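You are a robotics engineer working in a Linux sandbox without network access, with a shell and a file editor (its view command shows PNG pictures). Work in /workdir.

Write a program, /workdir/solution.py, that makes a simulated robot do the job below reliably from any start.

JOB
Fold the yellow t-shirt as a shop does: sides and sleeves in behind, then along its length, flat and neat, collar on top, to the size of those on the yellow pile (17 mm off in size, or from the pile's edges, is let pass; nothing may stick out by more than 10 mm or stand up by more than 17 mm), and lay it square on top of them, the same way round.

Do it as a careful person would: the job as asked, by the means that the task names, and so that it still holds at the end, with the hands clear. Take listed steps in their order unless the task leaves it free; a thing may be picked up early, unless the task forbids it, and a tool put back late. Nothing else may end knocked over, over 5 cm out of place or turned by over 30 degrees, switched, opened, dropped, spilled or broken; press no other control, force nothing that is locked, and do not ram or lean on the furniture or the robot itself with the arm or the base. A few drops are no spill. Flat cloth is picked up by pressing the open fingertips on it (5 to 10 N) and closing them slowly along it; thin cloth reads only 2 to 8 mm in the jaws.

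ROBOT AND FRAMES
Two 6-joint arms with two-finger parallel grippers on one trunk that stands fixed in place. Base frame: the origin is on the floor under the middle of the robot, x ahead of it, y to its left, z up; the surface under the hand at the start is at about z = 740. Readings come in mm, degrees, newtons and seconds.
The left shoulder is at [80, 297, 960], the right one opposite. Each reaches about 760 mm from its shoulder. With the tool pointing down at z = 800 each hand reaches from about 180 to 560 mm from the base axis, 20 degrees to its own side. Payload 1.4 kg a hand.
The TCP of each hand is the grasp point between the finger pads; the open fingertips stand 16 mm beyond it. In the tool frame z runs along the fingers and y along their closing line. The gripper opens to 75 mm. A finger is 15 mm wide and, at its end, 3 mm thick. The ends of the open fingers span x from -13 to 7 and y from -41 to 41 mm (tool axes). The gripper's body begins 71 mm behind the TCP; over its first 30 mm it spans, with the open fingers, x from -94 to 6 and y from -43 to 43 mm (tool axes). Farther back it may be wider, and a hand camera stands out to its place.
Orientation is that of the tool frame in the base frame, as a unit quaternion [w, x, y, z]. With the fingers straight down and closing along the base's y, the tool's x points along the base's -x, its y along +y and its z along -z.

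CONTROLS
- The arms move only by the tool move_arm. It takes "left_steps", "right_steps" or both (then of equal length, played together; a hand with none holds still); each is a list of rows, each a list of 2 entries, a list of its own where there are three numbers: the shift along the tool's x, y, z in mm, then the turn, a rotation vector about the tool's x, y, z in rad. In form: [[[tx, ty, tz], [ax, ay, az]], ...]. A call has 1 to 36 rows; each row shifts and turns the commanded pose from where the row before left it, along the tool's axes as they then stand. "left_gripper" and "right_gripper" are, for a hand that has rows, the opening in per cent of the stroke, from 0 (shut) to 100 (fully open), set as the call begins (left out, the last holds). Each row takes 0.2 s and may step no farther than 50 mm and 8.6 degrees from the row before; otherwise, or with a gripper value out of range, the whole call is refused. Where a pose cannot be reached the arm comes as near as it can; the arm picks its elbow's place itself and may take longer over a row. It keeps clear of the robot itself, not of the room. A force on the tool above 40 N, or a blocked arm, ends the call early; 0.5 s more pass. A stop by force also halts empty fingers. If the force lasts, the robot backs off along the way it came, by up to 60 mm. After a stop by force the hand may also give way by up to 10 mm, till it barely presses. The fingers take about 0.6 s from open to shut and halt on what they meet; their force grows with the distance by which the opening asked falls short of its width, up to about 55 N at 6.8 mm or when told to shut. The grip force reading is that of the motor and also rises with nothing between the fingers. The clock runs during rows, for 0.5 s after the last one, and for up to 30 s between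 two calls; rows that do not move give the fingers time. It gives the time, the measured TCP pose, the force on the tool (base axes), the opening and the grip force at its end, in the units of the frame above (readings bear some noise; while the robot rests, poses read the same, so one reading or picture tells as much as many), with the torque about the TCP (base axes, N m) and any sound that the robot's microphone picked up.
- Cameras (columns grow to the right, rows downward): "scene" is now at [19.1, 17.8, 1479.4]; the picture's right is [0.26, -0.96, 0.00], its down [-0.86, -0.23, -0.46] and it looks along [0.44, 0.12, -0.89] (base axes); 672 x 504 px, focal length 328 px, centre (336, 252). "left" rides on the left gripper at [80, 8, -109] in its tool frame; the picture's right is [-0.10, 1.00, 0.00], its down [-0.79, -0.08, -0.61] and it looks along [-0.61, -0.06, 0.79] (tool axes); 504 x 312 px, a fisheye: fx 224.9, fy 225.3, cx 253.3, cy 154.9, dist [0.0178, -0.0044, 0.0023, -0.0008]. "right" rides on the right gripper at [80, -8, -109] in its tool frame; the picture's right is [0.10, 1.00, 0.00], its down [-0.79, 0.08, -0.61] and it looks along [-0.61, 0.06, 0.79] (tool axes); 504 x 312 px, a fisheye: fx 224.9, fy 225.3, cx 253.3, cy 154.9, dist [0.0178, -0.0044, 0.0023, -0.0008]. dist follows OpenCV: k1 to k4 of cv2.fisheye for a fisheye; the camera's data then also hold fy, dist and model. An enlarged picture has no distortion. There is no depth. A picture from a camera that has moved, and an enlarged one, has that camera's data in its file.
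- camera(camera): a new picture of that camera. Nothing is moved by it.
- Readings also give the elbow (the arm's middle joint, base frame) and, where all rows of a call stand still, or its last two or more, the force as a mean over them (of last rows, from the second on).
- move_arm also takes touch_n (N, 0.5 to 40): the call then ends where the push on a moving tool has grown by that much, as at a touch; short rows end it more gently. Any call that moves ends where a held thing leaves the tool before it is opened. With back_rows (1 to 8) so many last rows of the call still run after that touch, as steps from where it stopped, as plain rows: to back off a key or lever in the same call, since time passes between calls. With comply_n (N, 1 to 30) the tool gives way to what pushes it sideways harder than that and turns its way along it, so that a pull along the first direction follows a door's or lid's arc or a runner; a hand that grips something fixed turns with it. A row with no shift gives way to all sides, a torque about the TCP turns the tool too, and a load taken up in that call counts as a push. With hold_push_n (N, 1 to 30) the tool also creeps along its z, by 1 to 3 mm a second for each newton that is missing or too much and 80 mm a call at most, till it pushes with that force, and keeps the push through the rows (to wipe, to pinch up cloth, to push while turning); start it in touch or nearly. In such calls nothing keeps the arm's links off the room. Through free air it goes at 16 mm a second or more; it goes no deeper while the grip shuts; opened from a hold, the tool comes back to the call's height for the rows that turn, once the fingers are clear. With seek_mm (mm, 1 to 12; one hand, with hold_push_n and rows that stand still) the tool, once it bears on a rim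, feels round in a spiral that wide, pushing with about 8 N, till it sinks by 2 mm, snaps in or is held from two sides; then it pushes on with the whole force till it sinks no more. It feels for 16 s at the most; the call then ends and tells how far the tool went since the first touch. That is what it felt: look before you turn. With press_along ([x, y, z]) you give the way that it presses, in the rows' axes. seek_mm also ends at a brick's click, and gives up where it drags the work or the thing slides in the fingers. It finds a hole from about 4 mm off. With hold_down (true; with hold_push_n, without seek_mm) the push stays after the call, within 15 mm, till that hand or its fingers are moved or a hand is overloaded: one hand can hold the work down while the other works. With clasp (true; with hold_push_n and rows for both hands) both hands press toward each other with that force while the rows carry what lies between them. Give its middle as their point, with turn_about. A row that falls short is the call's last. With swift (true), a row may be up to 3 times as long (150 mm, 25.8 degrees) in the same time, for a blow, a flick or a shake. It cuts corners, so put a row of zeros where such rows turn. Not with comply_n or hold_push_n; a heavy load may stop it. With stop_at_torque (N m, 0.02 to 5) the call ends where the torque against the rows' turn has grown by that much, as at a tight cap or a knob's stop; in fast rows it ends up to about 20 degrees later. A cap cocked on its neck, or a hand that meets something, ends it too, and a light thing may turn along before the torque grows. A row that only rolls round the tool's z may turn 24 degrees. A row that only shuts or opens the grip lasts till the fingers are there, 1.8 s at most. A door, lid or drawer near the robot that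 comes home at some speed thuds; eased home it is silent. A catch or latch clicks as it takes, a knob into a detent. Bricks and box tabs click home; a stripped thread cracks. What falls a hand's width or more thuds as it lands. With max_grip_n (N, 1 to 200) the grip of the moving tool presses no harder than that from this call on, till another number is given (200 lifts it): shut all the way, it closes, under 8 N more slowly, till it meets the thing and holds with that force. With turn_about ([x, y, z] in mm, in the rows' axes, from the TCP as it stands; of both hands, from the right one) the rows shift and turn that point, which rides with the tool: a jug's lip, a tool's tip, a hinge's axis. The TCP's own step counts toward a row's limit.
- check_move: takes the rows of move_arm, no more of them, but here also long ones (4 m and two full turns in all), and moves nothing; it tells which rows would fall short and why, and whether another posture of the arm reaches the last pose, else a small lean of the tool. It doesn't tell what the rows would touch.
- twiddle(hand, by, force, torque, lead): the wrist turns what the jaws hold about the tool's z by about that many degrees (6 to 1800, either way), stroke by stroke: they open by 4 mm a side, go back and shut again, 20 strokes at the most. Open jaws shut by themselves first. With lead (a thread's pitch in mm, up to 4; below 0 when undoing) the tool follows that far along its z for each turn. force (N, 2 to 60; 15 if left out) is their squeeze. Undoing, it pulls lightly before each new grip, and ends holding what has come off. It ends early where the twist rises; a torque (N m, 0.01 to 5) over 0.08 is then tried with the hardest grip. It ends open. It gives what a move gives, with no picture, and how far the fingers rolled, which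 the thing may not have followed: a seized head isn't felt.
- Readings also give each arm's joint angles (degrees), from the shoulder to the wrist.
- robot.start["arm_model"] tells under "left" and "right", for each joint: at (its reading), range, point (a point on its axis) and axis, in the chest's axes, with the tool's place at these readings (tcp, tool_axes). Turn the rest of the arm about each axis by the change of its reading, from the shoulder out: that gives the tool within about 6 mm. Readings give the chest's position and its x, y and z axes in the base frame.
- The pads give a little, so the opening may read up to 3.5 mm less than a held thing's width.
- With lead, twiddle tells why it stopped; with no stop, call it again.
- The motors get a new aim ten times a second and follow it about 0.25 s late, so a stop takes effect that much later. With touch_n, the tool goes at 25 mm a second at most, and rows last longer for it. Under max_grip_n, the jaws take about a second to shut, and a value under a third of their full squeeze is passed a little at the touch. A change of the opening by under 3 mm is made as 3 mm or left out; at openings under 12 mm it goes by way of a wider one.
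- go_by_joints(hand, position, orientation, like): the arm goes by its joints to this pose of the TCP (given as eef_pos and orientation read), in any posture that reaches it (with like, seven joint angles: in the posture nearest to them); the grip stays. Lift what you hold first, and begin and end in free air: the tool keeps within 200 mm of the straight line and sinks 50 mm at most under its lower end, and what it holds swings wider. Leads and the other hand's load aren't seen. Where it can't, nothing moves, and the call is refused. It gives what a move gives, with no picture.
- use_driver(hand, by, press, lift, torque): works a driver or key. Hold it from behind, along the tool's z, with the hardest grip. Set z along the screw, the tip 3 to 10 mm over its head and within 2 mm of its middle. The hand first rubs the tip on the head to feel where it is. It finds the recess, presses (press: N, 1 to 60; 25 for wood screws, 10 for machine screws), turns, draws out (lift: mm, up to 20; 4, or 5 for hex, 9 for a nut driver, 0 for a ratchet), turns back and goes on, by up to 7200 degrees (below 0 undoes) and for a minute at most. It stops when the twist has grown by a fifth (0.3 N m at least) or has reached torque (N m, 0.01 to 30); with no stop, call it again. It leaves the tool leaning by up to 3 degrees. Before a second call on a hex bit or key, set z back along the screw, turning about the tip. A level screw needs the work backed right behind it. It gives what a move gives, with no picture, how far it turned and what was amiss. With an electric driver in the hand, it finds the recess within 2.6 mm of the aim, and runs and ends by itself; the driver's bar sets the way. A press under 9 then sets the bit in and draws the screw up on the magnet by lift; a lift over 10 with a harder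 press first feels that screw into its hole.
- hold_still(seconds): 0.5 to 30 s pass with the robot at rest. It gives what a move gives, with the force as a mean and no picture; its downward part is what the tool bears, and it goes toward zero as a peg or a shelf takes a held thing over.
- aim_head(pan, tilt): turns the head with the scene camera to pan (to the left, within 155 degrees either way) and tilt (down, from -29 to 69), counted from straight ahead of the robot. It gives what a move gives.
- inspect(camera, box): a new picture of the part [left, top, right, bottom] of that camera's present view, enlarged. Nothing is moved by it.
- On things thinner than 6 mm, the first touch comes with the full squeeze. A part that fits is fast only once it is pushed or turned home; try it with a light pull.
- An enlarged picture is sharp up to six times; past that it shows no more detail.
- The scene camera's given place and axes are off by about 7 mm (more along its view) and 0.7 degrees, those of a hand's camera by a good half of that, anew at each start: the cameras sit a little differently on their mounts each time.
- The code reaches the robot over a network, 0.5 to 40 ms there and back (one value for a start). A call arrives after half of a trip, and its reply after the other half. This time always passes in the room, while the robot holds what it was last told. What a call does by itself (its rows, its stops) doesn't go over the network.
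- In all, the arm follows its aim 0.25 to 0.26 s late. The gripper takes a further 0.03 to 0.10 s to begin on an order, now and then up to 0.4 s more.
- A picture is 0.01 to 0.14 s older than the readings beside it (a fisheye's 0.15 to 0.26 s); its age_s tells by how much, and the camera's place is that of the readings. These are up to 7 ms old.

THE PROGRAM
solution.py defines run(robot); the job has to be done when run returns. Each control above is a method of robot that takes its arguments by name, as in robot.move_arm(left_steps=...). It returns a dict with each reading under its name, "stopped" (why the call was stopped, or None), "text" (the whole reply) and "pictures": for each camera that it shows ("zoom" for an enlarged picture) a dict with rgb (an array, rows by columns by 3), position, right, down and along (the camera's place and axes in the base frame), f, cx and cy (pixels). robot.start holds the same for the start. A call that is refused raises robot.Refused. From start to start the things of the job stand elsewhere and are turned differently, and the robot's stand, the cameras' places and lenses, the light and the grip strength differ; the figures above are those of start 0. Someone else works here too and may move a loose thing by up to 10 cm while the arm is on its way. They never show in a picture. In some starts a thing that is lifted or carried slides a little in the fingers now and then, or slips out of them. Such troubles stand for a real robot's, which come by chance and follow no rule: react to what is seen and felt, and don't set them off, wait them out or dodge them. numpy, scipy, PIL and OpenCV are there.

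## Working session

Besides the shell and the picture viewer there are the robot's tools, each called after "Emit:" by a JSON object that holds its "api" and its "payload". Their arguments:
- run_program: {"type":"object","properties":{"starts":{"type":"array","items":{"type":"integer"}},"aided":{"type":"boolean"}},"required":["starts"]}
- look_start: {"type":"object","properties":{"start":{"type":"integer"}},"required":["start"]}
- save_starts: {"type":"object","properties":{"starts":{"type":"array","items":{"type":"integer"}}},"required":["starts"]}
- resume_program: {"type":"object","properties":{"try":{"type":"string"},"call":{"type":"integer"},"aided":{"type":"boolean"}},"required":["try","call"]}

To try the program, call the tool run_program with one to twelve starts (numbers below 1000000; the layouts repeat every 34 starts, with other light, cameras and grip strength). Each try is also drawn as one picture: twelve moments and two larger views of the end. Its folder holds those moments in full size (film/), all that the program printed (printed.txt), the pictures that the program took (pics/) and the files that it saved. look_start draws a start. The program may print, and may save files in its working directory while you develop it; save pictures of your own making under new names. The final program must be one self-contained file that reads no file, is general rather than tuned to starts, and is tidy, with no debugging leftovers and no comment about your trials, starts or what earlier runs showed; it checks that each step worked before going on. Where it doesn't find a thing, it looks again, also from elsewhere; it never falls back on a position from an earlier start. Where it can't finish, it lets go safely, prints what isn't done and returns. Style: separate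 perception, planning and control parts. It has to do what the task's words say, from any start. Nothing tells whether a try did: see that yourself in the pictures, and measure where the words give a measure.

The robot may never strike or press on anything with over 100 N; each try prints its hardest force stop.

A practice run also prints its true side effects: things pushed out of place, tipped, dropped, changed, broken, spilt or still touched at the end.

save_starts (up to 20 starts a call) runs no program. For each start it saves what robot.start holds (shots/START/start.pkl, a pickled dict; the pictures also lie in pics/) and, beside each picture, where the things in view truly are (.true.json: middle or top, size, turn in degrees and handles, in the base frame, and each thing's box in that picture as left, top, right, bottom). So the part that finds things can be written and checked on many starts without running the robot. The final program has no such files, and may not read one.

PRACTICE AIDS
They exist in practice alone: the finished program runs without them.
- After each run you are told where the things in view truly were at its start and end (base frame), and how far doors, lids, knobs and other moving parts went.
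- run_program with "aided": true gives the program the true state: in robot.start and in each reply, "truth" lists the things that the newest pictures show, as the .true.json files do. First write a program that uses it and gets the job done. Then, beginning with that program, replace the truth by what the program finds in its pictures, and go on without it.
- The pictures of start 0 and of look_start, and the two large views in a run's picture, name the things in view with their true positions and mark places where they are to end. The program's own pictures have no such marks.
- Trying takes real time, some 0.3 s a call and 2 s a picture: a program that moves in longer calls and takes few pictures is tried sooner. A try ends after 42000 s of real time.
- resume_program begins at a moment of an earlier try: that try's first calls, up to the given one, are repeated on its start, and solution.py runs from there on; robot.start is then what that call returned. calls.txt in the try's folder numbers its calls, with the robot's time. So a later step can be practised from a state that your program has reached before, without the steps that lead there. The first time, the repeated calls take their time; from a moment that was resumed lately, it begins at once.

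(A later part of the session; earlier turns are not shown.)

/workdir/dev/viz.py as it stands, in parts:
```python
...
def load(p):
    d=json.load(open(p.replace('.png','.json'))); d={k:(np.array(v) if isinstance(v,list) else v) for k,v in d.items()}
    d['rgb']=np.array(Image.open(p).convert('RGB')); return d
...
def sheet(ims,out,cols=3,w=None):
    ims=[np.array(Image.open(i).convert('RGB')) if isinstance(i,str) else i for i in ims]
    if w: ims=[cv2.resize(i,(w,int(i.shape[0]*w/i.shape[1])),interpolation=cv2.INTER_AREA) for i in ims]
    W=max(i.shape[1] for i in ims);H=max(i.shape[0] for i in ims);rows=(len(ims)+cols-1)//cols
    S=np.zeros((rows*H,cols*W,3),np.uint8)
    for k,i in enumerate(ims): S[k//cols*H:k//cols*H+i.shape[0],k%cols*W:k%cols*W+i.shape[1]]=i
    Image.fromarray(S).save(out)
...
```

```bash
cd /workdir/dev; cat kin.py ctl.py dbg.py
```

```text
# ---------------------------------------------------------------- kinematics

HANDS = ("left", "right")
OTHER = {"left": "right", "right": "left"}
UP = np.array([0.0, 0.0, 1.0])
TIP = np.array([-2.0, 0.0, 16.0])          # middle of the fingers' ends, tool axes
TIP_HALF_WIDTH = 8.0
PLATE = np.array([[-120.0, -415.0, 820.0], [163.0, 415.0, 882.0]])      # the slab that carries the arms
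JOINT_LIMITS = np.radians([[-130, 130], [-60, 105], [34, 152], [-78, 78], [12, 168], [-110, 110]])
# Balls (link, x, y, z, radius) that hold an arm: upper arm, forearm, wrist and hand, each in its own axes.
ARM_BALLS = np.array([[0, 0, 0, 0, 50], [0, 65, 0, 2, 44], [0, 132, 0, 0, 50], [0, 201, 0, 0, 48], [0, 280, 0, 2, 60],
                      [1, 61, 0, 26, 46], [1, 31, 0, 58, 85], [1, 115, 0, 10, 40], [1, 162, 0, 0, 30],
                      [1, 211, 0, 18, 42], [1, 250, 0, -22, 39], [2, 14, 0, -2, 49], [2, 96, 0, 24, 35],
                      [3, 85, 0, -118, 18], [3, 40, 0, -115, 10], [3, -85, 53, -64, 15], [3, -85, -53, -64, 15],
                      [3, -46, 0, -159, 32], [3, -44, 0, -100, 35], [3, -15, 45, -48, 15], [3, -15, -45, -48, 15],
                      [3, -3, 30, 0, 10], [3, -3, -30, 0, 10]])
ARM_GAP = 38.0
# Balls (x, y, z, radius; tool axes) round the camera, the gripper's body and the wrist.
HAND_BALLS = np.array([[80, 0, -109, 27], [40, 0, -115, 12], [-88, 37, -80, 10], [-88, -37, -80, 10],
                       [0, 37, -80, 10], [0, -37, -80, 10], [-44, 0, -140, 45], [-44, 0, -205, 52],
                       [-3, 25, 0, 24], [-3, -25, 0, 24]], float)


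def turn_matrix(axis, angle):
    return cv2.Rodrigues(np.asarray(axis, float) * angle)[0]


def quaternion_matrix(q):
    return Rot.from_quat([q[1], q[2], q[3], q[0]]).as_matrix()


def cross(a, b):
    return a[..., [1, 2, 0]] * b[..., [2, 0, 1]] - a[..., [2, 0, 1]] * b[..., [1, 2, 0]]


def ball_gaps(a, b):
    return np.linalg.norm(a[:, None] - b[None], axis=2) - ARM_BALLS[:, 4, None] - ARM_BALLS[:, 4]


@dataclass
class Goal:
    """Where the fingertips are to be, and how the hand should stand (degrees).

    The jaws close across the heading. Lean points the fingers along the heading, tilt points them to its left.
    Slack 0 holds tilt and heading fast, slack 1 lets them yield to the reach; the lean always yields.
    """
    tip: np.ndarray
    heading: float
    lean: float = 0.0
    tilt: float = 0.0
    slack: float = 0.0
    floor: float = TABLE_Z

    def toward(self, other, share):
        return Goal(*(a + (b - a) * share for a, b in zip(astuple(self), astuple(other))))

    def but(self, shift=(0, 0, 0), **changes):
        return replace(self, tip=self.tip + np.asarray(shift, float), **changes)


class Chain:
    """One arm's joints and links."""

    JOINTS = [0, 1, 3, 4, 5, 6]

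    def __init__(self, start, hand):
        model = start["arm_model"][hand]
        chest_axes, chest = np.array(start["chest axes"]), np.array(start["chest position"])
        self.zero = np.radians(np.array(model["at"])[self.JOINTS])
        self.points = np.array(model["point"])[self.JOINTS] @ chest_axes + chest
        axes = np.array(model["axis"])[self.JOINTS] @ chest_axes
        self.axes = axes / np.linalg.norm(axes, axis=1, keepdims=True)
        self.tcp = np.array(start[hand + "_eef_pos"], float)
        self.tool = quaternion_matrix(start[hand + "_orientation"])
        self.shift, self.offsets = np.zeros(3), np.zeros(6)
        self.side = 1 if hand == "left" else -1

    def forward(self, q, shift=0.0):
        """TCP, tool axes, and a point on and the axis of each joint."""
        turn, place, points, axes = np.eye(3), np.zeros(3) + shift, [], []
        for axis, point, angle in zip(self.axes, self.points, q - self.zero):
            points.append(turn @ point + place)
            axes.append(turn @ axis)
            turn = turn @ turn_matrix(axis, angle)
            place = points[-1] - turn @ point
        return turn @ self.tcp + place, turn @ self.tool, np.array(points), np.array(axes)

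    def tip(self, q):
        tcp, tool, _, _ = self.forward(q, self.shift)
        return tcp + tool @ TIP - UP * TIP_HALF_WIDTH * abs(tool[2, 0])

    def goal(self, q, near_heading):
        """The goal that this posture fulfils."""
        tool = self.forward(q)[1]
        heading = np.degrees(np.arctan2(-tool[0, 1], tool[1, 1]))
        heading = near_heading + (heading - near_heading + 180) % 360 - 180
        return Goal(self.tip(q), heading, np.degrees(np.arctan2(-tool[2, 0], -tool[2, 2])),
                    np.degrees(np.arcsin(tool[2, 1])))

    def balls(self, q):
        """Centres of the ARM_BALLS, as the robot itself reckons them."""
        tcp, tool, points, axes = self.forward(q - self.offsets)
        along = np.diff(points[1:5], axis=0)
        along /= np.linalg.norm(along, axis=1, keepdims=True)
        frames = np.r_[np.stack([along, np.tile(axes[1], (3, 1)), cross(along, axes[1])], -1), [tool]]
        link = ARM_BALLS[:, 0]
        return np.r_[points[1:4], [tcp]][link] + np.einsum("kij,kj->ki", frames[link], ARM_BALLS[:, 1:4])

    def _errors(self, q, goal, other):
        """Weighted misses of the goal, of the joint limits and of the clearances, and their slopes."""
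        tcp, tool, points, axes = self.forward(q, self.shift)
        ahead, left = np.r_[direction(goal.heading), 0], np.r_[direction(goal.heading + 90), 0]
        end = tcp + tool @ TIP
        misses = [(end - UP * TIP_HALF_WIDTH * abs(tool[2, 0]) - goal.tip) / 0.3]
        slopes = [cross(axes, end - points).T / 0.3]
        tilt, lean = np.radians(goal.tilt), np.radians(goal.lean)
        upright = UP * np.cos(tilt) - left * np.sin(tilt)
        beside = ahead * np.cos(lean) + upright * np.sin(lean)
        for axis, normal, give in ((tool[:, 1], upright, 0.7 + 14 * goal.slack), (tool[:, 1], ahead, 3 + 12 * goal.slack),
                                   (tool[:, 2], beside, 15)):
            misses.append([axis @ normal / np.radians(give)])
            slopes.append([cross(axes, axis) @ normal / np.radians(give)])
        beyond = q - np.clip(q, *JOINT_LIMITS.T)
        misses.append(beyond / 0.005)
        slopes.append(np.diag(beyond != 0) / 0.005)
        centres = tcp + HAND_BALLS[:, :3] @ tool.T
        off_plate = centres - np.clip(centres, *PLATE)
        off_plate[~off_plate.any(1)] = (1e-3, 0, 0)
        span = np.linalg.norm(off_plate, axis=1)
        for centre, (_, _, z, radius), offset, gap in zip(centres, HAND_BALLS, off_plate, span):
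            over_floor = centre[2] - goal.floor - radius - 10 if z < 0 else 0.0
            for room, way in ((over_floor, UP), (gap - radius - 20, offset / gap)):
                if room < 0:
                    misses.append([room])
                    slopes.append([cross(axes, centre - points) @ way])
        if other is not None:
            own = self.balls(q)
            gaps = ball_gaps(own, other)
            for i in np.nonzero(gaps.min(1) < ARM_GAP)[0]:
                way = own[i] - other[gaps[i].argmin()]
                moving = np.arange(6) < (2, 3, 4, 6)[ARM_BALLS[i, 0]]
                misses.append([(gaps[i].min() - ARM_GAP) / 2])
                slopes.append([cross(axes, own[i] - points) @ way / np.linalg.norm(way) * moving / 2])
        return np.concatenate(misses), np.vstack(slopes)

    def guess(self, goal):
        """A rough posture for the goal."""
        base = self.points[0]
        toward = bearing(goal.tip - base)
        roll = (goal.heading - toward + 180) % 360 - 180
        return np.radians([toward * np.sign(self.axes[0, 2]), 35, 95, 40, 90, np.clip(roll, -105, 105) * self.side])

    def solve(self, goal, q=None, other=None):
        """The posture that best meets the goal clear of the other arm's balls, and its miss (under 10 is good)."""
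        q = self.guess(goal) if q is None else q
        misses, slopes = self._errors(q, goal, other)
        damping = 30.0
        for _ in range(60):
            step = -np.linalg.solve(slopes.T @ slopes + damping * np.eye(6), slopes.T @ misses)
            step *= min(1.0, 0.15 / (np.abs(step).max() + 1e-12))
            q = q + step
            misses, slopes = self._errors(q, goal, other)
            if np.abs(step).max() < 3e-4:
                break
            damping *= 1.12
        return q, float(misses @ misses)


def solve_both(chains, goals, postures):
    """Postures for the hands that have goals, clear of each other; the worst miss; and the gap between the arms."""
    postures, misses = dict(postures), {}
    for hand, goal in goals.items():
        postures[hand], misses[hand] = chains[hand].solve(goal, postures.get(hand))
    for _ in range(4):
        balls = {hand: chains[hand].balls(postures[hand]) for hand in HANDS}
        gap = ball_gaps(*balls.values()).min()
        if gap > ARM_GAP - 4:
            break
        for hand, goal in goals.items():
            free = postures[hand]
            best, misses[hand] = chains[hand].solve(goal, free, balls[OTHER[hand]])
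            postures[hand] = best if len(goals) == 1 or _ > 0 or hand != next(iter(goals)) else (best + free) / 2
            balls[hand] = chains[hand].balls(postures[hand])
    return postures, max(misses.values()), float(ball_gaps(*balls.values()).min())

# ---------------------------------------------------------------- control

FRICTION = np.radians([0.33, 1.0, 1.15, 1.85, 1.2, 1.5])     # how far each joint trails its command
FINGER_POINT = np.array([5.5, 2.5, 16.0])                     # the finger's point as the hand camera sees it, jaws shut
ROW_MM, ROW_RAD = 48.0, np.radians(8.3)
STROKE = 75.0


class Arm:
    """One arm: what it was told, what it reads, and what the pictures say about its true place."""

    def __init__(self, start, hand):
        self.hand, self.chain = hand, Chain(start, hand)
        # joint offsets (6), base shift (2), camera shift (3) and turn (3) on its mount
        self.errors = np.zeros(14)
        self.doubt = np.diag(np.r_[np.radians([0.9, 1.5, 1.5, 2.2, 1.6, 2.3]), 6, 6, 4, 4, 5, [0.006] * 3] ** 2)
        self.seen_at = None
        self.read(start)
        self.command, self.lead, self.goal = self.pose, np.zeros(6), self.chain.goal(self.q, 0.0)

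    def read(self, reply):
        self.joints = np.radians(np.array(reply[self.hand + "_joint angles"])[Chain.JOINTS])
        self.pose = np.array(reply[self.hand + "_eef_pos"]), quaternion_matrix(reply[self.hand + "_orientation"])
        self.force = np.array(reply[self.hand + "_contact_force"])
        self.opening = reply[self.hand + "_opening"]

    @property
    def q(self):
        """The joints as they truly stand."""
        return self.joints + self.errors[:6]

    @property
    def tip(self):
        return self.chain.tip(self.q)

    def friction(self, q):
        """The friction grows at the shoulder with the reach."""
        reach = np.linalg.norm((self.chain.tip(q) - self.chain.points[0])[:2])
        return FRICTION * np.r_[1, 1 + 0.0027 * max(reach - 200, 0), 1 + 0.0004 * max(reach - 200, 0), 1, 1, 1]

    def commands(self, postures):
        """Poses to command so that the joints, for all their friction, pass through these true postures."""
        now, lead, poses, told = self.q, self.lead, [], []
        for q in postures:
            way, band = q - now, self.friction(q)
            moves = np.abs(way) > np.radians(0.13)
            keeps = (lead * way > 0) & (np.abs(lead) > 0.6 * band) & (np.abs(lead) < 1.6 * band) & (len(postures) <= 4)
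            lead = np.where(moves & ~keeps, np.sign(way) * band, lead)
            now = np.where(moves, q, now)
            told.append(now - self.errors[:6] + lead)
            poses.append(self.chain.forward(told[-1])[:2])
        return poses, told

    def halted(self):
        """A stop has made the measured pose the commanded one."""
        self.command, self.lead = self.pose, np.zeros(6)
        self.goal = replace(self.chain.goal(self.q, self.goal.heading), slack=self.goal.slack)

    def _camera_at(self, camera, errors):
        """The hand camera's true pose if the arm had these errors."""
        read_tcp, read_tool, _, _ = self.chain.forward(self.joints)
        tcp, tool, _, _ = self.chain.forward(self.joints + errors[:6], np.r_[errors[6:8], 0])
        true = copy.copy(camera)
        true.position = tcp + tool @ (read_tool.T @ (camera.position - read_tcp) + errors[8:11])
        true.axes = tool @ Rot.from_rotvec(errors[11:]).as_matrix() @ read_tool.T @ camera.axes
        return true

    def true_camera(self, camera):
        return self._camera_at(camera, self.errors)

    def _slopes(self, measure):
        steps = np.diag(np.sqrt(np.diag(self.doubt)) * 0.01)
        here = measure(self.errors)
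        return here, np.array([(measure(self.errors + s) - here) / s.sum() for s in steps]).T

    def _accept(self, errors, doubt):
        self.errors, self.doubt = errors, (doubt + doubt.T) / 2
        self.chain.shift, self.chain.offsets = np.r_[errors[6:8], 0], errors[:6]

    def learn_fingers(self, camera):
        """Where the camera sits on its mount, from where it sees the empty fingers' points."""
        for side in (-1, 1):
            point = (FINGER_POINT + (0, self.opening / 2, 0)) * (1, side, 1)

            def pixel(errors):
                tcp, tool, _, _ = self.chain.forward(self.joints + errors[:6], np.r_[errors[6:8], 0])
                return self._camera_at(camera, errors).project(tcp + tool @ point)

            expected, slopes = self._slopes(pixel)
            seen = fingertip_pixel(camera, expected)
            spread = slopes @ self.doubt @ slopes.T + 1.5 ** 2 * np.eye(2)
            if seen is not None and (seen - expected) @ np.linalg.solve(spread, seen - expected) < 14:
                gain = self.doubt @ slopes.T @ np.linalg.inv(spread)
                self._accept(self.errors + gain @ (seen - expected), self.doubt - gain @ slopes @ self.doubt)

    def learn_touch(self, z):
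        """The fingertips rest on something at height z."""
        def height(errors):
            return self.chain.tip(self.joints + errors[:6])[2:]

        expected, slopes = self._slopes(height)
        spread = slopes @ self.doubt @ slopes.T + 1.5 ** 2
        gain = self.doubt @ slopes.T / spread
        note(f"  {self.hand} touch: off {expected[0] - z:.1f} sd {np.sqrt(spread[0, 0]):.1f}")
        self._accept(self.errors + gain @ (z - expected), self.doubt - gain @ slopes @ self.doubt)

    def learn_place(self, camera, grid, field, z=CLOTH_Z):
        """Where the arm truly is, from cloth edges that the scene camera has mapped. False if they don't match."""
        if self.seen_at is not None:
            moved = min(np.abs(self.joints - self.seen_at).max() / 0.4, 1.0)
            self.doubt[:6, :6] += np.eye(6) * np.radians(0.08 + 0.25 * moved) ** 2
        self.seen_at = self.joints
        pivot, true = self.tip, self.true_camera(camera)

        def move(errors):
            other = self._camera_at(camera, errors)
            turn = other.axes @ true.axes.T
            return np.r_[other.position - pivot - turn @ (true.position - pivot), Rot.from_matrix(turn).as_rotvec()]

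        _, slopes = self._slopes(move)
        prior = slopes @ self.doubt @ slopes.T
        change, posterior, share, count = register(true, grid, field, prior, pivot, z)
        surprise = change @ np.linalg.solve(prior, change)
        note(f"  {self.hand} sees: change {change[:3].round(1)} {np.degrees(change[3:]).round(1)} share {share:.2f} n {count} surprise {surprise:.0f}")
        if share < 0.45 or count < 80 or surprise > 70:
            return False
        gain = self.doubt @ slopes.T @ np.linalg.inv(prior)
        self._accept(self.errors + gain @ change, self.doubt - gain @ (prior - posterior) @ gain.T)
        return True


class Motion:
    """Moves both arms together along planned postures."""

    def __init__(self, robot):
        self.robot = robot
        self.arms = {hand: Arm(robot.start, hand) for hand in HANDS}
        self.chains = {hand: arm.chain for hand, arm in self.arms.items()}
        self.stopped = None

    def _read(self, reply):
        for arm in self.arms.values():
            arm.read(reply)
        self.reply = reply

    def _call(self, rows, opening=None, **options):
        for hand in rows:
            options[hand + "_steps"] = rows[hand]
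            if opening is not None:
                options[hand + "_gripper"] = 100 * opening / STROKE
        self._read(self.robot.move_arm(**options))
        self.stopped = self.reply["stopped"]
        if self.stopped:
            note(f"  STOP {self.stopped}")
            for hand in rows:
                self.arms[hand].halted()

    def _find_command(self, hands):
        """After a row fell short the commanded pose is unknown; a stop at the slightest push makes it the measured one."""
        for way in (1, -1, 1):
            self._call({hand: [[(self.arms[hand].pose[1].T @ UP * way * 6).tolist(), [0, 0, 0]]] * 3 for hand in hands},
                       touch_n=0.5)
            if self.stopped:
                return
        for hand in hands:
            self.arms[hand].halted()

    def follow(self, postures, opening=None, rest=0):
        """Play lists of true postures, one a row; opening is in mm. Gives the reason if it ended early."""
        count = max(len(way) for way in postures.values()) + rest
        plans = {hand: self.arms[hand].commands(list(way) + [way[-1]] * (count - len(way))) for hand, way in postures.items()}
        rows, last = [], {hand: self.arms[hand].command for hand in plans}
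        for i in range(count):
            steps = {hand: (poses[i][0] - last[hand][0], Rot.from_matrix(last[hand][1].T @ poses[i][1]).as_rotvec())
                     for hand, (poses, _) in plans.items()}
            parts = int(max(max(np.linalg.norm(s) / ROW_MM, np.linalg.norm(t) / ROW_RAD) for s, t in steps.values())) + 1
            for _ in range(parts):
                row = {}
                for hand, (shift, turn) in steps.items():
                    place, tool = last[hand]
                    last[hand] = place + shift / parts, tool @ Rot.from_rotvec(turn / parts).as_matrix()
                    row[hand] = [(tool.T @ shift / parts).tolist(), (turn / parts).tolist()], last[hand], plans[hand][1][i]
                rows.append(row)
        for first in range(0, len(rows), 36):
            chunk = rows[first:first + 36]
            self._call({hand: [row[hand][0] for row in chunk] for hand in plans}, opening)
            reason = self.stopped or next((text for key, text in self.reply.items() if "hand out of reach" in key), None)
            if reason:
                if not self.stopped:
                    note(f"  SHORT {[k[:5] for k in self.reply if 'out of reach' in k]} {reason}")
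                    self._find_command(plans)
                return reason
            for hand in plans:
                _, self.arms[hand].command, told = chunk[-1][hand]
                self.arms[hand].lead = told - self.arms[hand].joints
        return None

    def postures(self):
        return {hand: arm.q for hand, arm in self.arms.items()}

    def glide(self, route, step=25.0, opening=None, rest=0):
        """Move the fingertips through a list of {hand: goal}, in straight lines of `step` mm a row."""
        postures, now = {hand: [] for hand in route[0]}, self.postures()
        for ends in route:
            starts = {hand: self.arms[hand].goal for hand in ends}
            length = max(max(np.linalg.norm(ends[h].tip - starts[h].tip) / step,
                             np.abs(np.subtract(astuple(ends[h])[1:4], astuple(starts[h])[1:4])).max() / 6) for h in ends)
            count = max(1, int(np.ceil(length - 0.05)))
            for i in range(1, count + 1):
                now, miss, gap = solve_both(self.chains, {h: starts[h].toward(ends[h], i / count) for h in ends}, now)
                for hand in ends:
                    postures[hand].append(now[hand])
            if miss > 15 or gap < 30: note(f"  hard goal miss {miss:.0f} gap {gap:.0f} " + " ".join(f"{h[0]} {ends[h].tip.round()} q {np.degrees(now[h]).round()}" for h in ends))
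            for hand in ends:
                self.arms[hand].goal = ends[hand]
        return self.follow(postures, opening, rest)

    def clearance(self, postures):
        """The least gap between the two arms in these postures."""
        return ball_gaps(*(arm.chain.balls(postures.get(hand, arm.q)) for hand, arm in self.arms.items())).min()

    def travel(self, goals, opening=None):
        """Swing to the goals together, or one arm after the other where that keeps them farther apart."""
        ends, _, _ = solve_both(self.chains, goals, {h: q for h, q in self.postures().items() if h not in goals})

        def gap(order):
            at, least = {}, 40.0
            for hands in order:
                for share in np.linspace(0.1, 1, 10):
                    at.update({h: self.arms[h].q + share * (ends[h] - self.arms[h].q) for h in hands})
                    least = min(least, self.clearance(at))
            return least - 5 * len(order)

        order = max([[tuple(goals)]] + ([[("left",), ("right",)], [("right",), ("left",)]] if len(goals) > 1 else []), key=gap)
        if gap(order) < 25: note(f"  travel {order} gap {gap(order):.0f}")
        for hands in order:
            reason = self.swing({hand: ends[hand] for hand in hands}, opening)
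            if reason:
                return reason
            for hand in hands:
                self.arms[hand].goal = goals[hand]
        return None

    def swing(self, ends, opening=None, clear=850.0):
        """Go by the joints to these postures, with the empty fingertips kept high on the way."""
        count = 2
        for hand, end in ends.items():
            arm = self.arms[hand]
            poses = [arm.chain.forward(q)[:2] for q in np.linspace(arm.q, end, 9)]
            count = max(count, *(8 * max(np.linalg.norm(b[0] - a[0]) / 40, Rot.from_matrix(a[1].T @ b[1]).magnitude() / 0.125)
                                 for a, b in zip(poses, poses[1:])))
        count, postures = int(np.ceil(count)), {}
        for hand, end in ends.items():
            arm, way = self.arms[hand], []
            heights = arm.tip[2], arm.chain.tip(end)[2]
            for i, q in enumerate(np.linspace(arm.q, end, count + 1)[1:-1], 1):
                goal = arm.chain.goal(q, 0.0)
                height = min(clear, heights[0] + 25 * i, heights[1] + 25 * (count - i))
                way.append(arm.chain.solve(goal.but(UP * max(height - goal.tip[2], 0), slack=0.3), q)[0])
            postures[hand] = way + [end]
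        return self.follow(postures, opening)

    def grip(self, hands, opening, **options):
        """Set the jaws and leave the arms as they are."""
        self._call({hand: [[[0, 0, 0], [0, 0, 0]]] for hand in hands}, opening, **options)
        return self.stopped

import os, time, pickle, json
_T0 = time.time()
START = int(os.getcwd().split("start")[-1].split("_")[0]) if "start" in os.path.basename(os.getcwd()) else 0
VAR = START // 34
np.set_printoptions(precision=1, suppress=True, linewidth=170)
def note(text):
    with open("log.txt", "a") as f: f.write(text + "\n")
def state(m, tag, hands=("left", "right")):
    s = f"[{tag}] t={m.reply['t']:.1f} real={time.time()-_T0:.0f} gap={m.clearance({}):.0f}"
    for h in hands:
        a = m.arms[h]; g = a.chain.goal(a.q, a.goal.heading)
        s += f"\n    {h[0]} tip={a.tip.round(1)} e={(a.tip-a.goal.tip).round(1)} h/l/t={g.heading:.0f}/{g.lean:.0f}/{g.tilt:.0f} F={a.force} o={a.opening}"
    note(s)
def keep(name, view, frame, polys=(), z=745, u=(-60, 500), v=(-280, 280)):
    U, V = np.meshgrid(np.arange(u[1], u[0], -1.0), np.arange(v[1], v[0], -1.0), indexing="ij")
    px = view.cameras[-1].project(np.dstack([frame.at(U, V), np.full(U.shape, z)])).astype(np.float32)
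    im = cv2.remap(view.cameras[-1].rgb, px[..., 0], px[..., 1], cv2.INTER_LINEAR)
    for poly in polys:
        l = frame.local(poly)
        for a, b in zip(l, np.roll(l, -1, 0)):
            for p in np.linspace(a, b, max(2, int(np.linalg.norm(a - b) / 6))): cv2.circle(im, (int(round(v[1] - p[1])), int(round(u[1] - p[0]))), 1, (0, 0, 255), -1)
    cv2.imwrite(f"top_{name}.png", im[..., ::-1])
def rect(frame, u0, u1, half=94.5): return frame.at(np.array([u0, u0, u1, u1], float), np.array([half, -half, -half, half]))
```

```bash
cd /workdir/dev; cat job1.py p8.py; cat mk.sh; cat /tmp/fk.sh
```

```text
PARK = {"left": Goal(np.array([150.0, 540, 1000]), 70, 10, slack=1), "right": Goal(np.array([90.0, -540, 1000]), -82, 10, slack=1)}
def above(xy, z=0.0): return np.r_[xy, TABLE_Z + z]
def centred(x, y, angle, length=432): return Frame(np.array([x, y]) - length / 2 * direction(angle), angle)
def between(a, b, shift, turn, length=432):
    mid = a.at(length / 2, 0) + shift * (b.at(length / 2, 0) - a.at(length / 2, 0))
    return centred(*mid, a.angle + turn * (b.angle - a.angle), length)
def half_outline(hem, shoulder):
    """face down, with the flap on the +v side folded in"""
    return np.vstack([[(0, hem), (418, shoulder)], OUTLINE[OUTLINE[:, 1] < 80][:-1], [(0, -164.5)]])

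class Job:
    def __init__(self, robot):
        self.robot, self.m = robot, Motion(robot)
        robot.aim_head(pan=-10, tilt=60)
        self.scene = None
    def zoom(self, poly, z=750):
        px = self.scene.project(np.c_[poly, np.full(len(poly), z)])
        mid, half = (px.max(0) + px.min(0)) / 2, ((px.max(0) - px.min(0)) / 2 / (4, 3)).max() * np.array([4, 3])
        half = np.minimum(half, (336, 252)); mid = np.clip(mid, half, (672, 504) - half)
        r = self.robot.inspect(camera="scene", box=[int(x) for x in np.r_[mid - half, mid + half]])
        for t in r.get("truth", []):
            if "own_corners" in t: self.shirt = t; note(f"  TRUTH { {k: v for k, v in t.items() if k not in (chr(98)+chr(111)+chr(120), chr(110)+chr(97)+chr(109)+chr(101))} }".replace(".0", ""))
        return Camera(r["pictures"]["zoom"])
    def look(self, poly=None, z=CLOTH_Z):
        self.m.travel(PARK)
        if self.scene is None:
            r = self.robot.camera(camera="scene"); self.truth = r.get("truth")
            self.scene = Camera(r["pictures"]["scene"])
        self.view = View([self.scene] if poly is None else [self.zoom(poly)], z)
        return self.view
    def calibrate(self, hands, field, z=CLOTH_Z):
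        for h in hands:
            cam = Camera(self.robot.camera(camera=h)["pictures"][h]); a = self.m.arms[h]
            a.learn_fingers(cam); a.learn_place(cam, self.view.grid, field, z)
    def cost(self, hand, goals):
        q, total = None, 0.0
        for goal in goals:
            q, miss = self.m.chains[hand].solve(goal, q); total += miss
        return total
    def best(self, hand, ways):
        costs = [self.cost(hand, way) for way in ways]; note(f"  costs {hand} {np.round(costs).astype(int)}")
        return ways[int(np.argmin(costs))]
    def pinch(self, goals, field, opening=40, press=14, z=CLOTH_Z):
        m = self.m
        m.travel({h: g.but(UP * 70) for h, g in goals.items()}, opening)
        if field is not None: self.calibrate(goals, field, z)
        m.glide([{h: g.but(UP * 28) for h, g in goals.items()}], step=15)
        todo = dict(goals)
        def down(h):
            out = (goals[h].tip - m.chains[h].points[0]) * (1, 1, 0); reach = np.linalg.norm(out)
            return -UP - out / reach * 0.004 * max(reach - 470, 0)
        for attempt in range(3):
            m.glide([todo, {h: g.but(down(h) * press) for h, g in todo.items()}], step=12)
            for _ in range(2):
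                more = {h: press + 2 * attempt - (m.arms[h].tip[2] - m.arms[h].goal.tip[2]) for h in todo}
                more = {h: m.arms[h].goal.but(down(h) * d) for h, d in more.items() if d > 4}
                if more: note("  deeper " + str(list(more))); m.glide([more], step=12)
            state(m, "press", todo)
            m.grip(todo, 0, max_grip_n=40)
            state(m, "shut", todo)
            note("  landed " + str({h: (m.arms[h].tip - goals[h].tip).round(1) for h in todo}))
            todo = {h: g for h, g in todo.items() if m.arms[h].opening < 0.8}
            if not todo: return True
            note("  MISSED " + str(list(todo)))
            m.glide([{h: g.but(UP * 22) for h, g in todo.items()}], step=15)
            m.grip(todo, opening + 8)
        return False
    def release(self, ways, opening=40):
        m = self.m
        state(m, "laid", ways)
        m.grip(ways, opening)
        m.glide([{h: m.arms[h].goal.but(w, slack=0.5) for h, w in ways.items()}], step=25)
    def turn(self, shape, F1, field):
        m = self.m; F0 = shape.frame
        frames = [between(F0, F1, min(1, 1.8 * s), s) for s in np.linspace(0, 1, 7)]
        def way(heading, uv, lean):
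            return [Goal(above(F.at(*uv), 10 if i else 2), heading + F.angle - F0.angle, lean, slack=0.6 if i else 0) for i, F in enumerate(frames)]
        chosen = {}
        for h, holds, lean in (("left", [(30, 135)], 5), ("right", [(362, -165), (325, -205), (280, -185), (230, -135)], 20)):
            for hold in holds:
                uv = F0.local(shape.at(*hold))
                chosen[h] = self.best(h, [way(x, uv, lean)[::3] for x in range(-60, 141, 20)])
                if self.cost(h, chosen[h]) < 25: break
            note(f"  hold {h} {hold} heading {chosen[h][0].heading}")
        self.pinch({h: w[0] for h, w in chosen.items()}, field)
        ways = {h: way(w[0].heading, F0.local(m.arms[h].tip[:2]), w[0].lean) for h, w in chosen.items()}
        m.glide([{h: w[0].but(UP * 10) for h, w in ways.items()}] + [{h: w[i] for h, w in ways.items()} for i in range(1, len(frames))], step=25)
        self.release({h: UP * 55 for h in ways})
    def flip(self, shape, G, hem, shoulder, field):
        m = self.m; F = shape.frame
        spots = {"left": (26, -hem), "right": (394, -shoulder)}; turn = {"left": 0, "right": 180}
        g = {h: Goal(above(shape.at(*spots[h]), 2), F.angle + turn[h], 12) for h in HANDS}
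        self.pinch(g, field)
        span = np.linalg.norm((m.arms["left"].tip - m.arms["right"].tip)[:2]) + 4
        end = {"left": G.at(26, hem * 0.96), "right": G.at(26 + span, shoulder * 0.97)}
        def line(x_left, x_right, z, slack=1.0):
            left = end["left"] + G.v * (x_left - end["left"][0]) / G.v[0]
            way = np.array([x_right - x_left, -np.sqrt(span ** 2 - (x_right - x_left) ** 2)])
            return {h: Goal(above(left + way * (h == "right"), z), bearing(way) + turn[h], 12, slack=slack) for h in HANDS}
        xl, xr = end["left"][0], end["right"][0]
        first = {h: g[h].but(np.r_[F.v * 20, 60], slack=.5) for h in HANDS}
        m.glide([first, line(232, 250, 340)], step=35)
        state(m, "top"); self.zoom(rect(G, -60, 500, 330), 900)
        m.glide([line(245, 350, 235), line(xl - 45, xr - 45, 38), line(xl, xr, 14, .5)], step=25)
        self.release({h: np.r_[G.v * 12, 55] for h in g})
    def fold_over(self, shape, edge, style, field):
        """fold the near flap over so that its edge comes to v = edge(u)"""
        m = self.m; F = shape.frame
        spots = {"left": (16, -150), "right": (324, -239)}
        turn = {"across": {"left": 0, "right": 180}, "along": {"left": 90, "right": 90}}[style]
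        lean = {"across": 8, "along": -12}[style]
        g = {h: Goal(above(shape.at(*spots[h]), 2), F.angle + turn[h], lean) for h in HANDS}
        self.pinch(g, field)
        got = {h: F.local(m.arms[h].tip[:2]) for h in g}; note(f"  got {got}")
        def arc(a, z=None):
            goals = {}
            for h in HANDS:
                u = got[h][0]; r = edge(u) - got[h][1]
                v = edge(u) - r * np.cos(a) - {"left": 14, "right": 18}[h] * a / np.pi
                goals[h] = replace(g[h], tip=above(F.at(u, v), z if z is not None else 8 + 0.8 * r * np.sin(a) + 22 * a / np.pi), slack=.4)
            return goals
        m.glide([arc(a) for a in np.radians([25, 55, 90, 125, 155, 175])] + [arc(np.pi, 20)], step=22)
        self.release({h: np.r_[F.v * 18, 50] for h in g})
    def fold_length(self, F, collar, width, style, field, keep_len=232):
        m = self.m
        if style == "one":
            g = {"right": Goal(above(F.at(collar - 26, 0), 2), F.angle + 90, 20)}
        else:
            g = {"left": Goal(above(F.at(collar - 38, width / 2 - 12), 2), F.angle + style[0], 30, slack=0.05),
                 "right": Goal(above(F.at(collar - 36, -width / 2 + 14), 2), F.angle + style[1], 20, slack=0.05)}
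        self.pinch(g, field, z=748, opening=46)
        got = {h: F.local(m.arms[h].tip[:2]) for h in g}; note(f"  got {got}")
        fold = collar - keep_len - 6
        def arc(a, z=None):
            goals = {}
            for h in g:
                r = got[h][0] - fold
                goals[h] = replace(g[h], tip=above(F.at(fold + r * np.cos(a) + 22 * a / np.pi, got[h][1]), z if z is not None else 8 + 0.8 * r * np.sin(a) + 26 * a / np.pi), slack=.5)
            return goals
        m.glide([arc(a) for a in np.radians([15, 40, 65, 90])], step=25)
        state(m, "mid", g); self.zoom(rect(F, -60, 500, 250), 800)
        m.glide([arc(a) for a in np.radians([115, 140, 160, 175])] + [arc(np.pi, 22)], step=22)
        self.zoom(rect(F, -100, 300, 200), 760)
        self.release({h: np.r_[-F.u * 25 + F.v * 8 * np.sign(got[h][1]), 50] for h in g})
        return Frame(F.at(fold + 6, 0), F.angle + 180)
    def drag(self, K, Q, field, lift=16, lead=360, bend=0.0):
        m = self.m
        spot = np.array([13.0, -80]); start, end = K.at(*spot), Q.at(*spot)
        pull = bearing(spot - (112, 0))
        a0, a1 = K.angle + pull, Q.angle + pull + bend
        entry = end - lead * direction(a1); d = np.linalg.norm(entry - start)
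        ctrl = [start, start + 0.25 * d * direction(a0 - 25), entry - 0.2 * d * direction(a1 + 25), entry]
        t = np.linspace(0, 1, 12)[:, None]
        path = np.vstack([(1 - t) ** 3 * ctrl[0] + 3 * (1 - t) ** 2 * t * ctrl[1] + 3 * (1 - t) * t ** 2 * ctrl[2] + t ** 3 * ctrl[3], np.linspace(entry, end, 10)[1:]])
        angle, angles = K.angle, [K.angle]
        for a, b in zip(path, path[1:]):
            angle += np.degrees(np.linalg.norm(b - a) / 178 * np.sin(np.radians(bearing(b - a) - angle - pull))); angles.append(angle)
        note(f"  drag path {path[::4].round().tolist()} predicted angle error {angle - Q.angle:.1f}")
        def height(p):
            out = np.linalg.norm(np.maximum(np.abs(Q.local(p) - (114.5, 0)) - (114.5, 94.5), 0))
            return 22 + (42 + lift - 22 + 10) * np.clip((170 - out) / 120, 0, 1)
        def way(heading):
            return [Goal(above(p, height(p) if i else 2), heading + (a - K.angle) * (0.8 if i else 0), 25, slack=0.7 if i else 0.02) for i, (p, a) in enumerate(zip(path, angles))]
        heading = self.best("right", [way(x)[::5] for x in range(20, 101, 20)])[0].heading
        goals = way(heading); note(f"  heading {heading} pull {a0:.0f}")
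        self.pinch({"right": goals[0]}, field, z=755, opening=60)
        m.glide([{"right": goals[0].but(UP * 20)}] + [{"right": g} for g in goals[1:12]], step=25); self.zoom(rect(Q, -100, 500, 350))
        m.glide([{"right": g} for g in goals[12:17]], step=20); self.zoom(rect(Q, -100, 400, 250))
        m.glide([{"right": g} for g in goals[17:]] + [{"right": replace(goals[-1], tip=above(end, 50))}], step=15); self.zoom(rect(Q, -100, 330, 200))
        self.release({"right": np.r_[direction(a1) * 25, 50]}, 55)

def fit_box(view, mask, frame):
    """frame (origin in the middle of its near end), length and width of the rectangle that the cloth's edge follows"""
    edge = view.contour(mask)
    (_, _, _) = cv2.minAreaRect(edge.astype(np.float32))
    local = frame.local(edge); lo, hi = np.percentile(local, 8, 0), np.percentile(local, 92, 0)
    def gaps(x):
        return (np.abs(Frame(x[:2], x[2]).local(edge)) - x[3:]).max(1)
    x = np.r_[frame.at(*(lo + hi) / 2), frame.angle, (hi - lo) / 2]
    for width in (10, 3): x = least_squares(gaps, x, loss="cauchy", f_scale=width, x_scale=[1, 1, .4, 1, 1]).x
    return Frame(x[:2] - x[3] * direction(x[2]), x[2]), 2 * x[3], 2 * x[4]

def run(robot):
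    J = Job(robot); m = J.m
    view = J.look(); F, share = find_flat_shirt(view)
    top = max((t for t in J.truth if "own_corners" not in t and "shirt" in t["name"]), key=lambda t: t["centre"][2])
    Q = Frame(np.array(top["centre"][:2]) - 114.5 * direction(top["yaw"] + 90), top["yaw"] + 90); note(f"pile {Q.origin} {Q.angle}")
    def shape_of(F, outline, name):
        view = J.look(rect(F, -60, 500, 300)); mask = view.blob(rect(F, 0, 400))
        s = Shape(view.contour(mask), F, outline)
        note(f"{name}: shift {F.local(s.frame.origin)} {s.frame.angle - F.angle:.1f} share {s.share:.2f} strain {s.strain:.1f}")
        keep(name, view, s.frame, [s.at(*along_outline(outline, 10).T)])
        return s, mask, view.grid.distance(mask)
    s, mask, field = shape_of(F, OUTLINE, "0")
    T = centred(475, 160, -68)
    J.turn(s, T, field)
    s, mask, field = shape_of(T, OUTLINE, "1")
    hem, shoulder = [82, 88][VAR % 2], 97
    G = centred(465, 85, -73)
    J.flip(s, G, hem, shoulder, field)
    s, mask, field = shape_of(G, half_outline(hem, shoulder), "2")
    F = s.frame
    u, v = side_edge(J.view, mask, F, 1, (10, 400)); line = line_fit(u, v); note(f"  far edge {v[::43]}")
    J.fold_over(s, lambda u: np.polyval(line, u) - np.interp(u, (0, 400), (2 * hem * 0.96, 190)), ["across", "along"][VAR // 2 % 2], field)
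    view = J.look(rect(F, -60, 500, 300), 748); mask = view.blob(rect(F, 0, 400))
    F3 = square_up(view, mask, F, 440)
    (ul, vl), (ur, vr) = side_edge(view, mask, F3, 1, (10, 400)), side_edge(view, mask, F3, -1, (10, 400))
    collar = np.percentile(end_edge(view, mask, F3, 1, (-70, 70))[1], 95)
    note(f"3: shift {F.local(F3.origin)} {F3.angle - F.angle:.1f} left {vl[::43]} right {vr[::43]} collar {collar}")
    keep("3", view, F3, [rect(F3, 0, 418)])
    K = J.fold_length(F3, collar, np.median((vl - vr)[-40:]), [(30, 90), (30, 180), "one"][VAR % 3], view.grid.distance(mask))
    view = J.look(rect(K, -100, 350, 220), 754); mask = view.blob(rect(K, 0, 200))
    K2, length, width = fit_box(view, mask, K)
    note(f"4: shift {K.local(K2.origin)} {K2.angle - K.angle:.1f} size {length:.0f} {width:.0f}")
    keep("4", view, K2, [rect(K2, 0, 229)], z=760, u=(-60, 300), v=(-180, 180))
    J.drag(K2, Q, view.grid.distance(mask), lift=[16, 35][VAR // 6 % 2])
    view = J.look(rect(Q, -100, 330, 200), 790)
    keep("5", view, Q, [rect(Q, 0, 229)], z=795, u=(-60, 300), v=(-180, 180))
    state(m, "end")
#!/bin/sh
cd /workdir/dev; cat head.py per.py kin.py ctl.py dbg.py "$@" > ../solution.py; python3 -m py_compile ../solution.py
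#!/bin/sh
cd /workdir/dev
for s in "$@"; do echo "== $s"; python3 fake.py $s 2>&1 | tail -3; grep -E "hard|heading |travel|SHORT|drag" /tmp/fake_start$s/log.txt | grep -vE " 7[012][0-9]\.\]| 6[0-9][0-9]\.\]" | cut -c1-200; done
```

```bash
cd /workdir/dev; cat viz.py tops.py zs.py fake.py; python3 - <<'E'
import json,glob,numpy as np
for s in range(34):
    for f in glob.glob(f'/workdir/shots/{s}/pics/*scene*.true.json'):
        t=json.load(open(f)); t=t if isinstance(t,list) else t.get('things',t)
        out=[(x['name'],np.round(x['centre'][:2]).astype(int).tolist(),x.get('yaw')) for x in t if 'own_corners' not in x]
        print(s,[(o[1],o[2]) if 'shirt' in o[0] else o for o in out])
E
```

```text
import numpy as np, cv2, json, glob, os, sys
from PIL import Image
def load(p):
    d=json.load(open(p.replace('.png','.json'))); d={k:(np.array(v) if isinstance(v,list) else v) for k,v in d.items()}
    d['rgb']=np.array(Image.open(p).convert('RGB')); return d
def project(c,P):
    d=np.asarray(P,float)-c['position']; x,y,z=d@c['right'],d@c['down'],d@c['along']
    if c.get('model')=='fisheye':
        r=np.hypot(x,y)+1e-9; th=np.arctan2(r,z); k=c['dist']; td=th*(1+k[0]*th**2+k[1]*th**4+k[2]*th**6+k[3]*th**8)
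        return np.stack([c['cx']+c['f']*td*x/r,c['cy']+c['fy']*td*y/r],-1)
    return np.stack([c['cx']+c['f']*x/z,c['cy']+c['f']*y/z],-1)
def top(c,x0=100,x1=900,y0=-700,y1=600,z=742,s=1.0,grid=True):
    X,Y=np.meshgrid(np.arange(x1,x0,-s),np.arange(y1,y0,-s),indexing='ij')
    uv=project(c,np.stack([X,Y,np.full_like(X,z)],-1)).astype(np.float32)
    im=cv2.remap(c['rgb'],uv[...,0]-.5,uv[...,1]-.5,cv2.INTER_LINEAR)
    if grid:
        for x in range(-200,1300,100):
            for y in range(-1000,1000,100):
                cv2.drawMarker(im,(int((y1-y)/s),int((x1-x)/s)),(0,0,255),cv2.MARKER_CROSS,7)
            cv2.putText(im,str(x),(0,int((x1-x)/s)),0,.4,(0,0,255))
        for y in range(-1000,1000,100): cv2.putText(im,str(y),(int((y1-y)/s),10),0,.4,(0,0,255))
    return im
def sheet(ims,out,cols=3,w=None):
    ims=[np.array(Image.open(i).convert('RGB')) if isinstance(i,str) else i for i in ims]
    if w: ims=[cv2.resize(i,(w,int(i.shape[0]*w/i.shape[1])),interpolation=cv2.INTER_AREA) for i in ims]
    W=max(i.shape[1] for i in ims);H=max(i.shape[0] for i in ims);rows=(len(ims)+cols-1)//cols
    S=np.zeros((rows*H,cols*W,3),np.uint8)
    for k,i in enumerate(ims): S[k//cols*H:k//cols*H+i.shape[0],k%cols*W:k%cols*W+i.shape[1]]=i
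    Image.fromarray(S).save(out)
def last(): return sorted(glob.glob('/workdir/runs/*'),key=lambda p:int(os.path.basename(p).split('_')[0]))[-1]
if __name__=='__main__':
    # viz.py run pattern cols width [from to]
    run=last() if sys.argv[1]=='last' else glob.glob('/workdir/runs/'+sys.argv[1]+'*')[0]
    fs=sorted(glob.glob(run+'/'+sys.argv[2])); fs=[f for f in fs if '/000_' not in f]
    if len(sys.argv)>5: fs=eval('fs['+sys.argv[5]+']')
    ims=[]
    for f in fs:
        i=np.array(Image.open(f).convert('RGB')); cv2.putText(i,os.path.basename(f)[:-4],(4,18),0,.6,(255,255,0),2); ims.append(i)
    sheet(ims,'/tmp/a.png',int(sys.argv[3]),int(sys.argv[4])); print(len(fs))
def ray(c,u,v):
    x=(u-c['cx'])/c['f']; y=(v-c['cy'])/c.get('fy',c['f'])
    if c.get('model')=='fisheye':
        td=np.hypot(x,y); th=td; k=c['dist']
        for _ in range(8): th=td/(1+k[0]*th**2+k[1]*th**4+k[2]*th**6+k[3]*th**8)
        d=np.array([x/td*np.sin(th),y/td*np.sin(th),np.cos(th)])
    else: d=np.array([x,y,1.])
    d=d[0]*c['right']+d[1]*c['down']+d[2]*c['along']; return d/np.linalg.norm(d)
def tri(obs):
    A=np.zeros((3,3));b=np.zeros(3)
    for c,u,v in obs:
        d=ray(c,u,v);M=np.eye(3)-np.outer(d,d);A+=M;b+=M@c['position']
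    return np.linalg.solve(A,b)
def onplane(c,u,v,z):
    d=ray(c,u,v); return c['position']+d*(z-c['position'][2])/d[2]
import sys,glob,os,numpy as np,cv2
from viz import sheet
from PIL import Image
# tops.py RUN names(comma) width [starts]
runs=sorted(glob.glob(f'/workdir/runs/{sys.argv[1]}_start*'),key=lambda p:int(p.split('start')[-1].split('_')[0]))
if len(sys.argv)>4: runs=[r for r in runs if r.split('start')[-1] in sys.argv[4].split(',')]
names=sys.argv[2].split(','); w=int(sys.argv[3]); ims=[]
runs=[r for r in runs if any(os.path.exists(f'{r}/top_{n}.png') for n in names)]
for r in runs:
    for n in names:
        f=f'{r}/top_{n}.png'
        i=np.array(Image.open(f).convert('RGB')) if os.path.exists(f) else np.zeros((560,560,3),np.uint8)
        i=cv2.resize(i,(w,int(w*i.shape[0]/i.shape[1])),interpolation=cv2.INTER_AREA); cv2.putText(i,r.split('start')[-1]+':'+n,(3,14),0,.5,(255,255,255),2); cv2.putText(i,r.split('start')[-1]+':'+n,(3,14),0,.5,(0,0,0),1); ims.append(i)
cols=max(1,1700//w//len(names))*len(names)
sheet(ims,'/tmp/a.png',cols)
import sys,glob,numpy as np,cv2
from viz import sheet
from PIL import Image
# zs.py RUN starts indices width cols [pattern]
ims=[];w=int(sys.argv[4]);pat=sys.argv[6] if len(sys.argv)>6 else 'pics/*zoom.png'
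for s in sys.argv[2].split(','):
    fs=sorted(glob.glob(f'/workdir/runs/{sys.argv[1]}_start{s}*/{pat}'))
    for k in sys.argv[3].split(','):
        i=np.array(Image.open(fs[int(k)]).convert('RGB')); i=cv2.resize(i,(w,w*i.shape[0]//i.shape[1]),interpolation=cv2.INTER_AREA)
        cv2.putText(i,f'{s}:{k}',(3,14),0,.5,(255,255,255),2); cv2.putText(i,f'{s}:{k}',(3,14),0,.5,(0,0,0),1); ims.append(i)
sheet(ims,'/tmp/a.png',int(sys.argv[5]))
"""dry run: perfect arms, still pictures"""
import sys,os,pickle,json,numpy as np
os.makedirs('/tmp/fake_start'+sys.argv[1],exist_ok=True); os.chdir('/tmp/fake_start'+sys.argv[1]); open('log.txt','w')
exec(open('/workdir/solution.py').read())
s=int(sys.argv[1])%34
class R:
    class Refused(Exception): pass
    def __init__(self):
        self.start=pickle.load(open(f'/workdir/shots/{s}/start.pkl','rb')); self.r=dict(self.start); self.r['stopped']=None
        self.r['truth']=json.load(open(f'/workdir/shots/{s}/pics/000_scene.true.json'))['things']
        self.C={h:Chain(self.start,h) for h in HANDS}; self.q={h:self.C[h].zero.copy() for h in HANDS}; self.cmd={h:(self.C[h].tcp,self.C[h].tool) for h in HANDS}
    def aim_head(self,**k): return self.r
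    def hold_still(self,**k): return self.r
    def camera(self,camera): return self.r
    def inspect(self,camera,box): return dict(self.r,pictures={'zoom':self.r['pictures']['scene']})
    def move_arm(self,**k):
        self.n=getattr(self,"n",0)+1
        for h in HANDS:
            if h+'_steps' not in k: continue
            assert len(k[h+'_steps'])<=36
            for sh,tu in k[h+'_steps']:
                assert np.linalg.norm(sh)<=50 and np.linalg.norm(tu)<=.15
                p,T=self.cmd[h]; self.cmd[h]=p,T=p+T@sh,T@Rot.from_rotvec(tu).as_matrix()
                for _ in range(4):
                    a,A,pts,ax=self.C[h].forward(self.q[h]); Jm=np.vstack([cross(ax,a-pts).T,ax.T*100])
                    self.q[h]=self.q[h]+np.linalg.solve(Jm.T@Jm+np.eye(6),Jm.T@np.r_[p-a,100*Rot.from_matrix(T@A.T).as_rotvec()])
            a,A,_,_=self.C[h].forward(self.q[h]); d=np.degrees(self.q[h])
            self.r[h+'_joint angles']=[d[0],d[1],0,*d[2:]]; self.r[h+'_eef_pos']=a; x=Rot.from_matrix(A).as_quat(); self.r[h+'_orientation']=[x[3],*x[:3]]
            if h+'_gripper' in k: self.r[h+'_opening']=max(k[h+'_gripper']*.75,2.5)
            n=len(k[h+'_steps'])
        self.r['t']+=n*.2+.5
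        return dict(self.r)
FRICTION=FRICTION*0
Arm.learn_place=lambda *a,**k:True; Arm.learn_fingers=lambda *a,**k:None

_n=[0]; _S=Shape
class Shape:
    share=1.;strain=0.
    def __init__(self,edge,frame,outline): self.frame=frame
    def at(self,u,v): return self.frame.at(u,v)
def side_edge(view,mask,frame,side,r): u=np.arange(*r,dtype=float); return u,np.full(len(u),90.*side)
def end_edge(view,mask,frame,end,r): v=np.arange(*r,dtype=float); return v,np.full(len(v),432. if end>0 else 0.)
def fit_box(view,mask,frame): return frame,229,189
View.blob=lambda self,near,z=None: self.grid.fill(near)>0
run(R())
0 [([367, -370], -70.0), ([375, -361], -72.0)]
1 [([373, -417], -89.0), ([383, -413], -91.0)]
2 [([404, -302], -103.0), ([414, -303], -106.0)]
3 [([370, -378], -84.0), ([382, -369], -86.0)]
4 [([422, -376], -74.0), ([432, -364], -77.0)]
5 [([370, -526], -108.0), ([379, -524], -110.0)]
6 [([324, -461], -62.0), ([330, -457], -65.0)]
7 [([309, -401], -117.0), ([317, -397], -120.0)]
8 [([395, -349], -90.0), ([405, -346], -92.0)]
9 [([368, -305], -78.0), ([379, -293], -81.0)]
10 [([317, -292], -60.0), ([323, -287], -63.0)]
11 []
12 [([365, -348], -110.0), ([375, -345], -113.0)]
13 [([319, -362], -92.0), ([329, -361], -95.0)]
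14 [([275, -351], -87.0), ([286, -346], -90.0)]
15 [([363, -464], -72.0), ([372, -454], -74.0)]
16 [([479, -476], -76.0)]
17 [([371, -486], -62.0), ([377, -481], -65.0)]
18 [([396, -285], -86.0), ([408, -278], -88.0)]
19 [([380, -452], -118.0), ([388, -448], -121.0)]
20 [([526, -349], -106.0), ([536, -349], -109.0)]
21 [([310, -425], -110.0), ([319, -422], -113.0)]
22 [([328, -383], -87.0), ([339, -378], -90.0)]
23 [([363, -329], -88.0), ([373, -324], -91.0)]
24 []
25 [([354, -352], -104.0), ([364, -353], -106.0)]
26 [([308, -332], -76.0), ([318, -320], -79.0)]
27 [([406, -446], -90.0), ([416, -443], -92.0)]
28 [([313, -513], -84.0), ([325, -504], -86.0)]
29 [([337, -453], -91.0), ([347, -452], -94.0)]
30 [([484, -344], -110.0), ([493, -341], -113.0)]
31 [([364, -472], -64.0), ([371, -467], -67.0)]
32 [([452, -307], -102.0), ([462, -309], -104.0)]
33 [([321, -425], -114.0), ([330, -420], -116.0)]
```

```bash
cd /workdir/dev; ls ../runs | grep 011; ls ../runs/011_start224/pics ../runs/011_start376/pics; python3 - <<'E'
from viz import *
fs=[sorted(glob.glob(r+'/pics/*scene.png'))[-1] for r in sorted(glob.glob('/workdir/runs/011_*'))]
sheet(fs,'/tmp/a.png',4,440)
E
```

```text
011_start0
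011_start113
011_start150
011_start187
011_start224
011_start261
011_start298
011_start335
011_start371
011_start376
011_start39
011_start76
../runs/011_start224/pics:
000_left.json
000_left.png
000_right.json
000_right.png
000_scene.json
000_scene.png
004_scene.json
004_scene.png

../runs/011_start376/pics:
000_left.json
000_left.png
000_right.json
000_right.png
000_scene.json
000_scene.png
004_scene.json
004_scene.png
```

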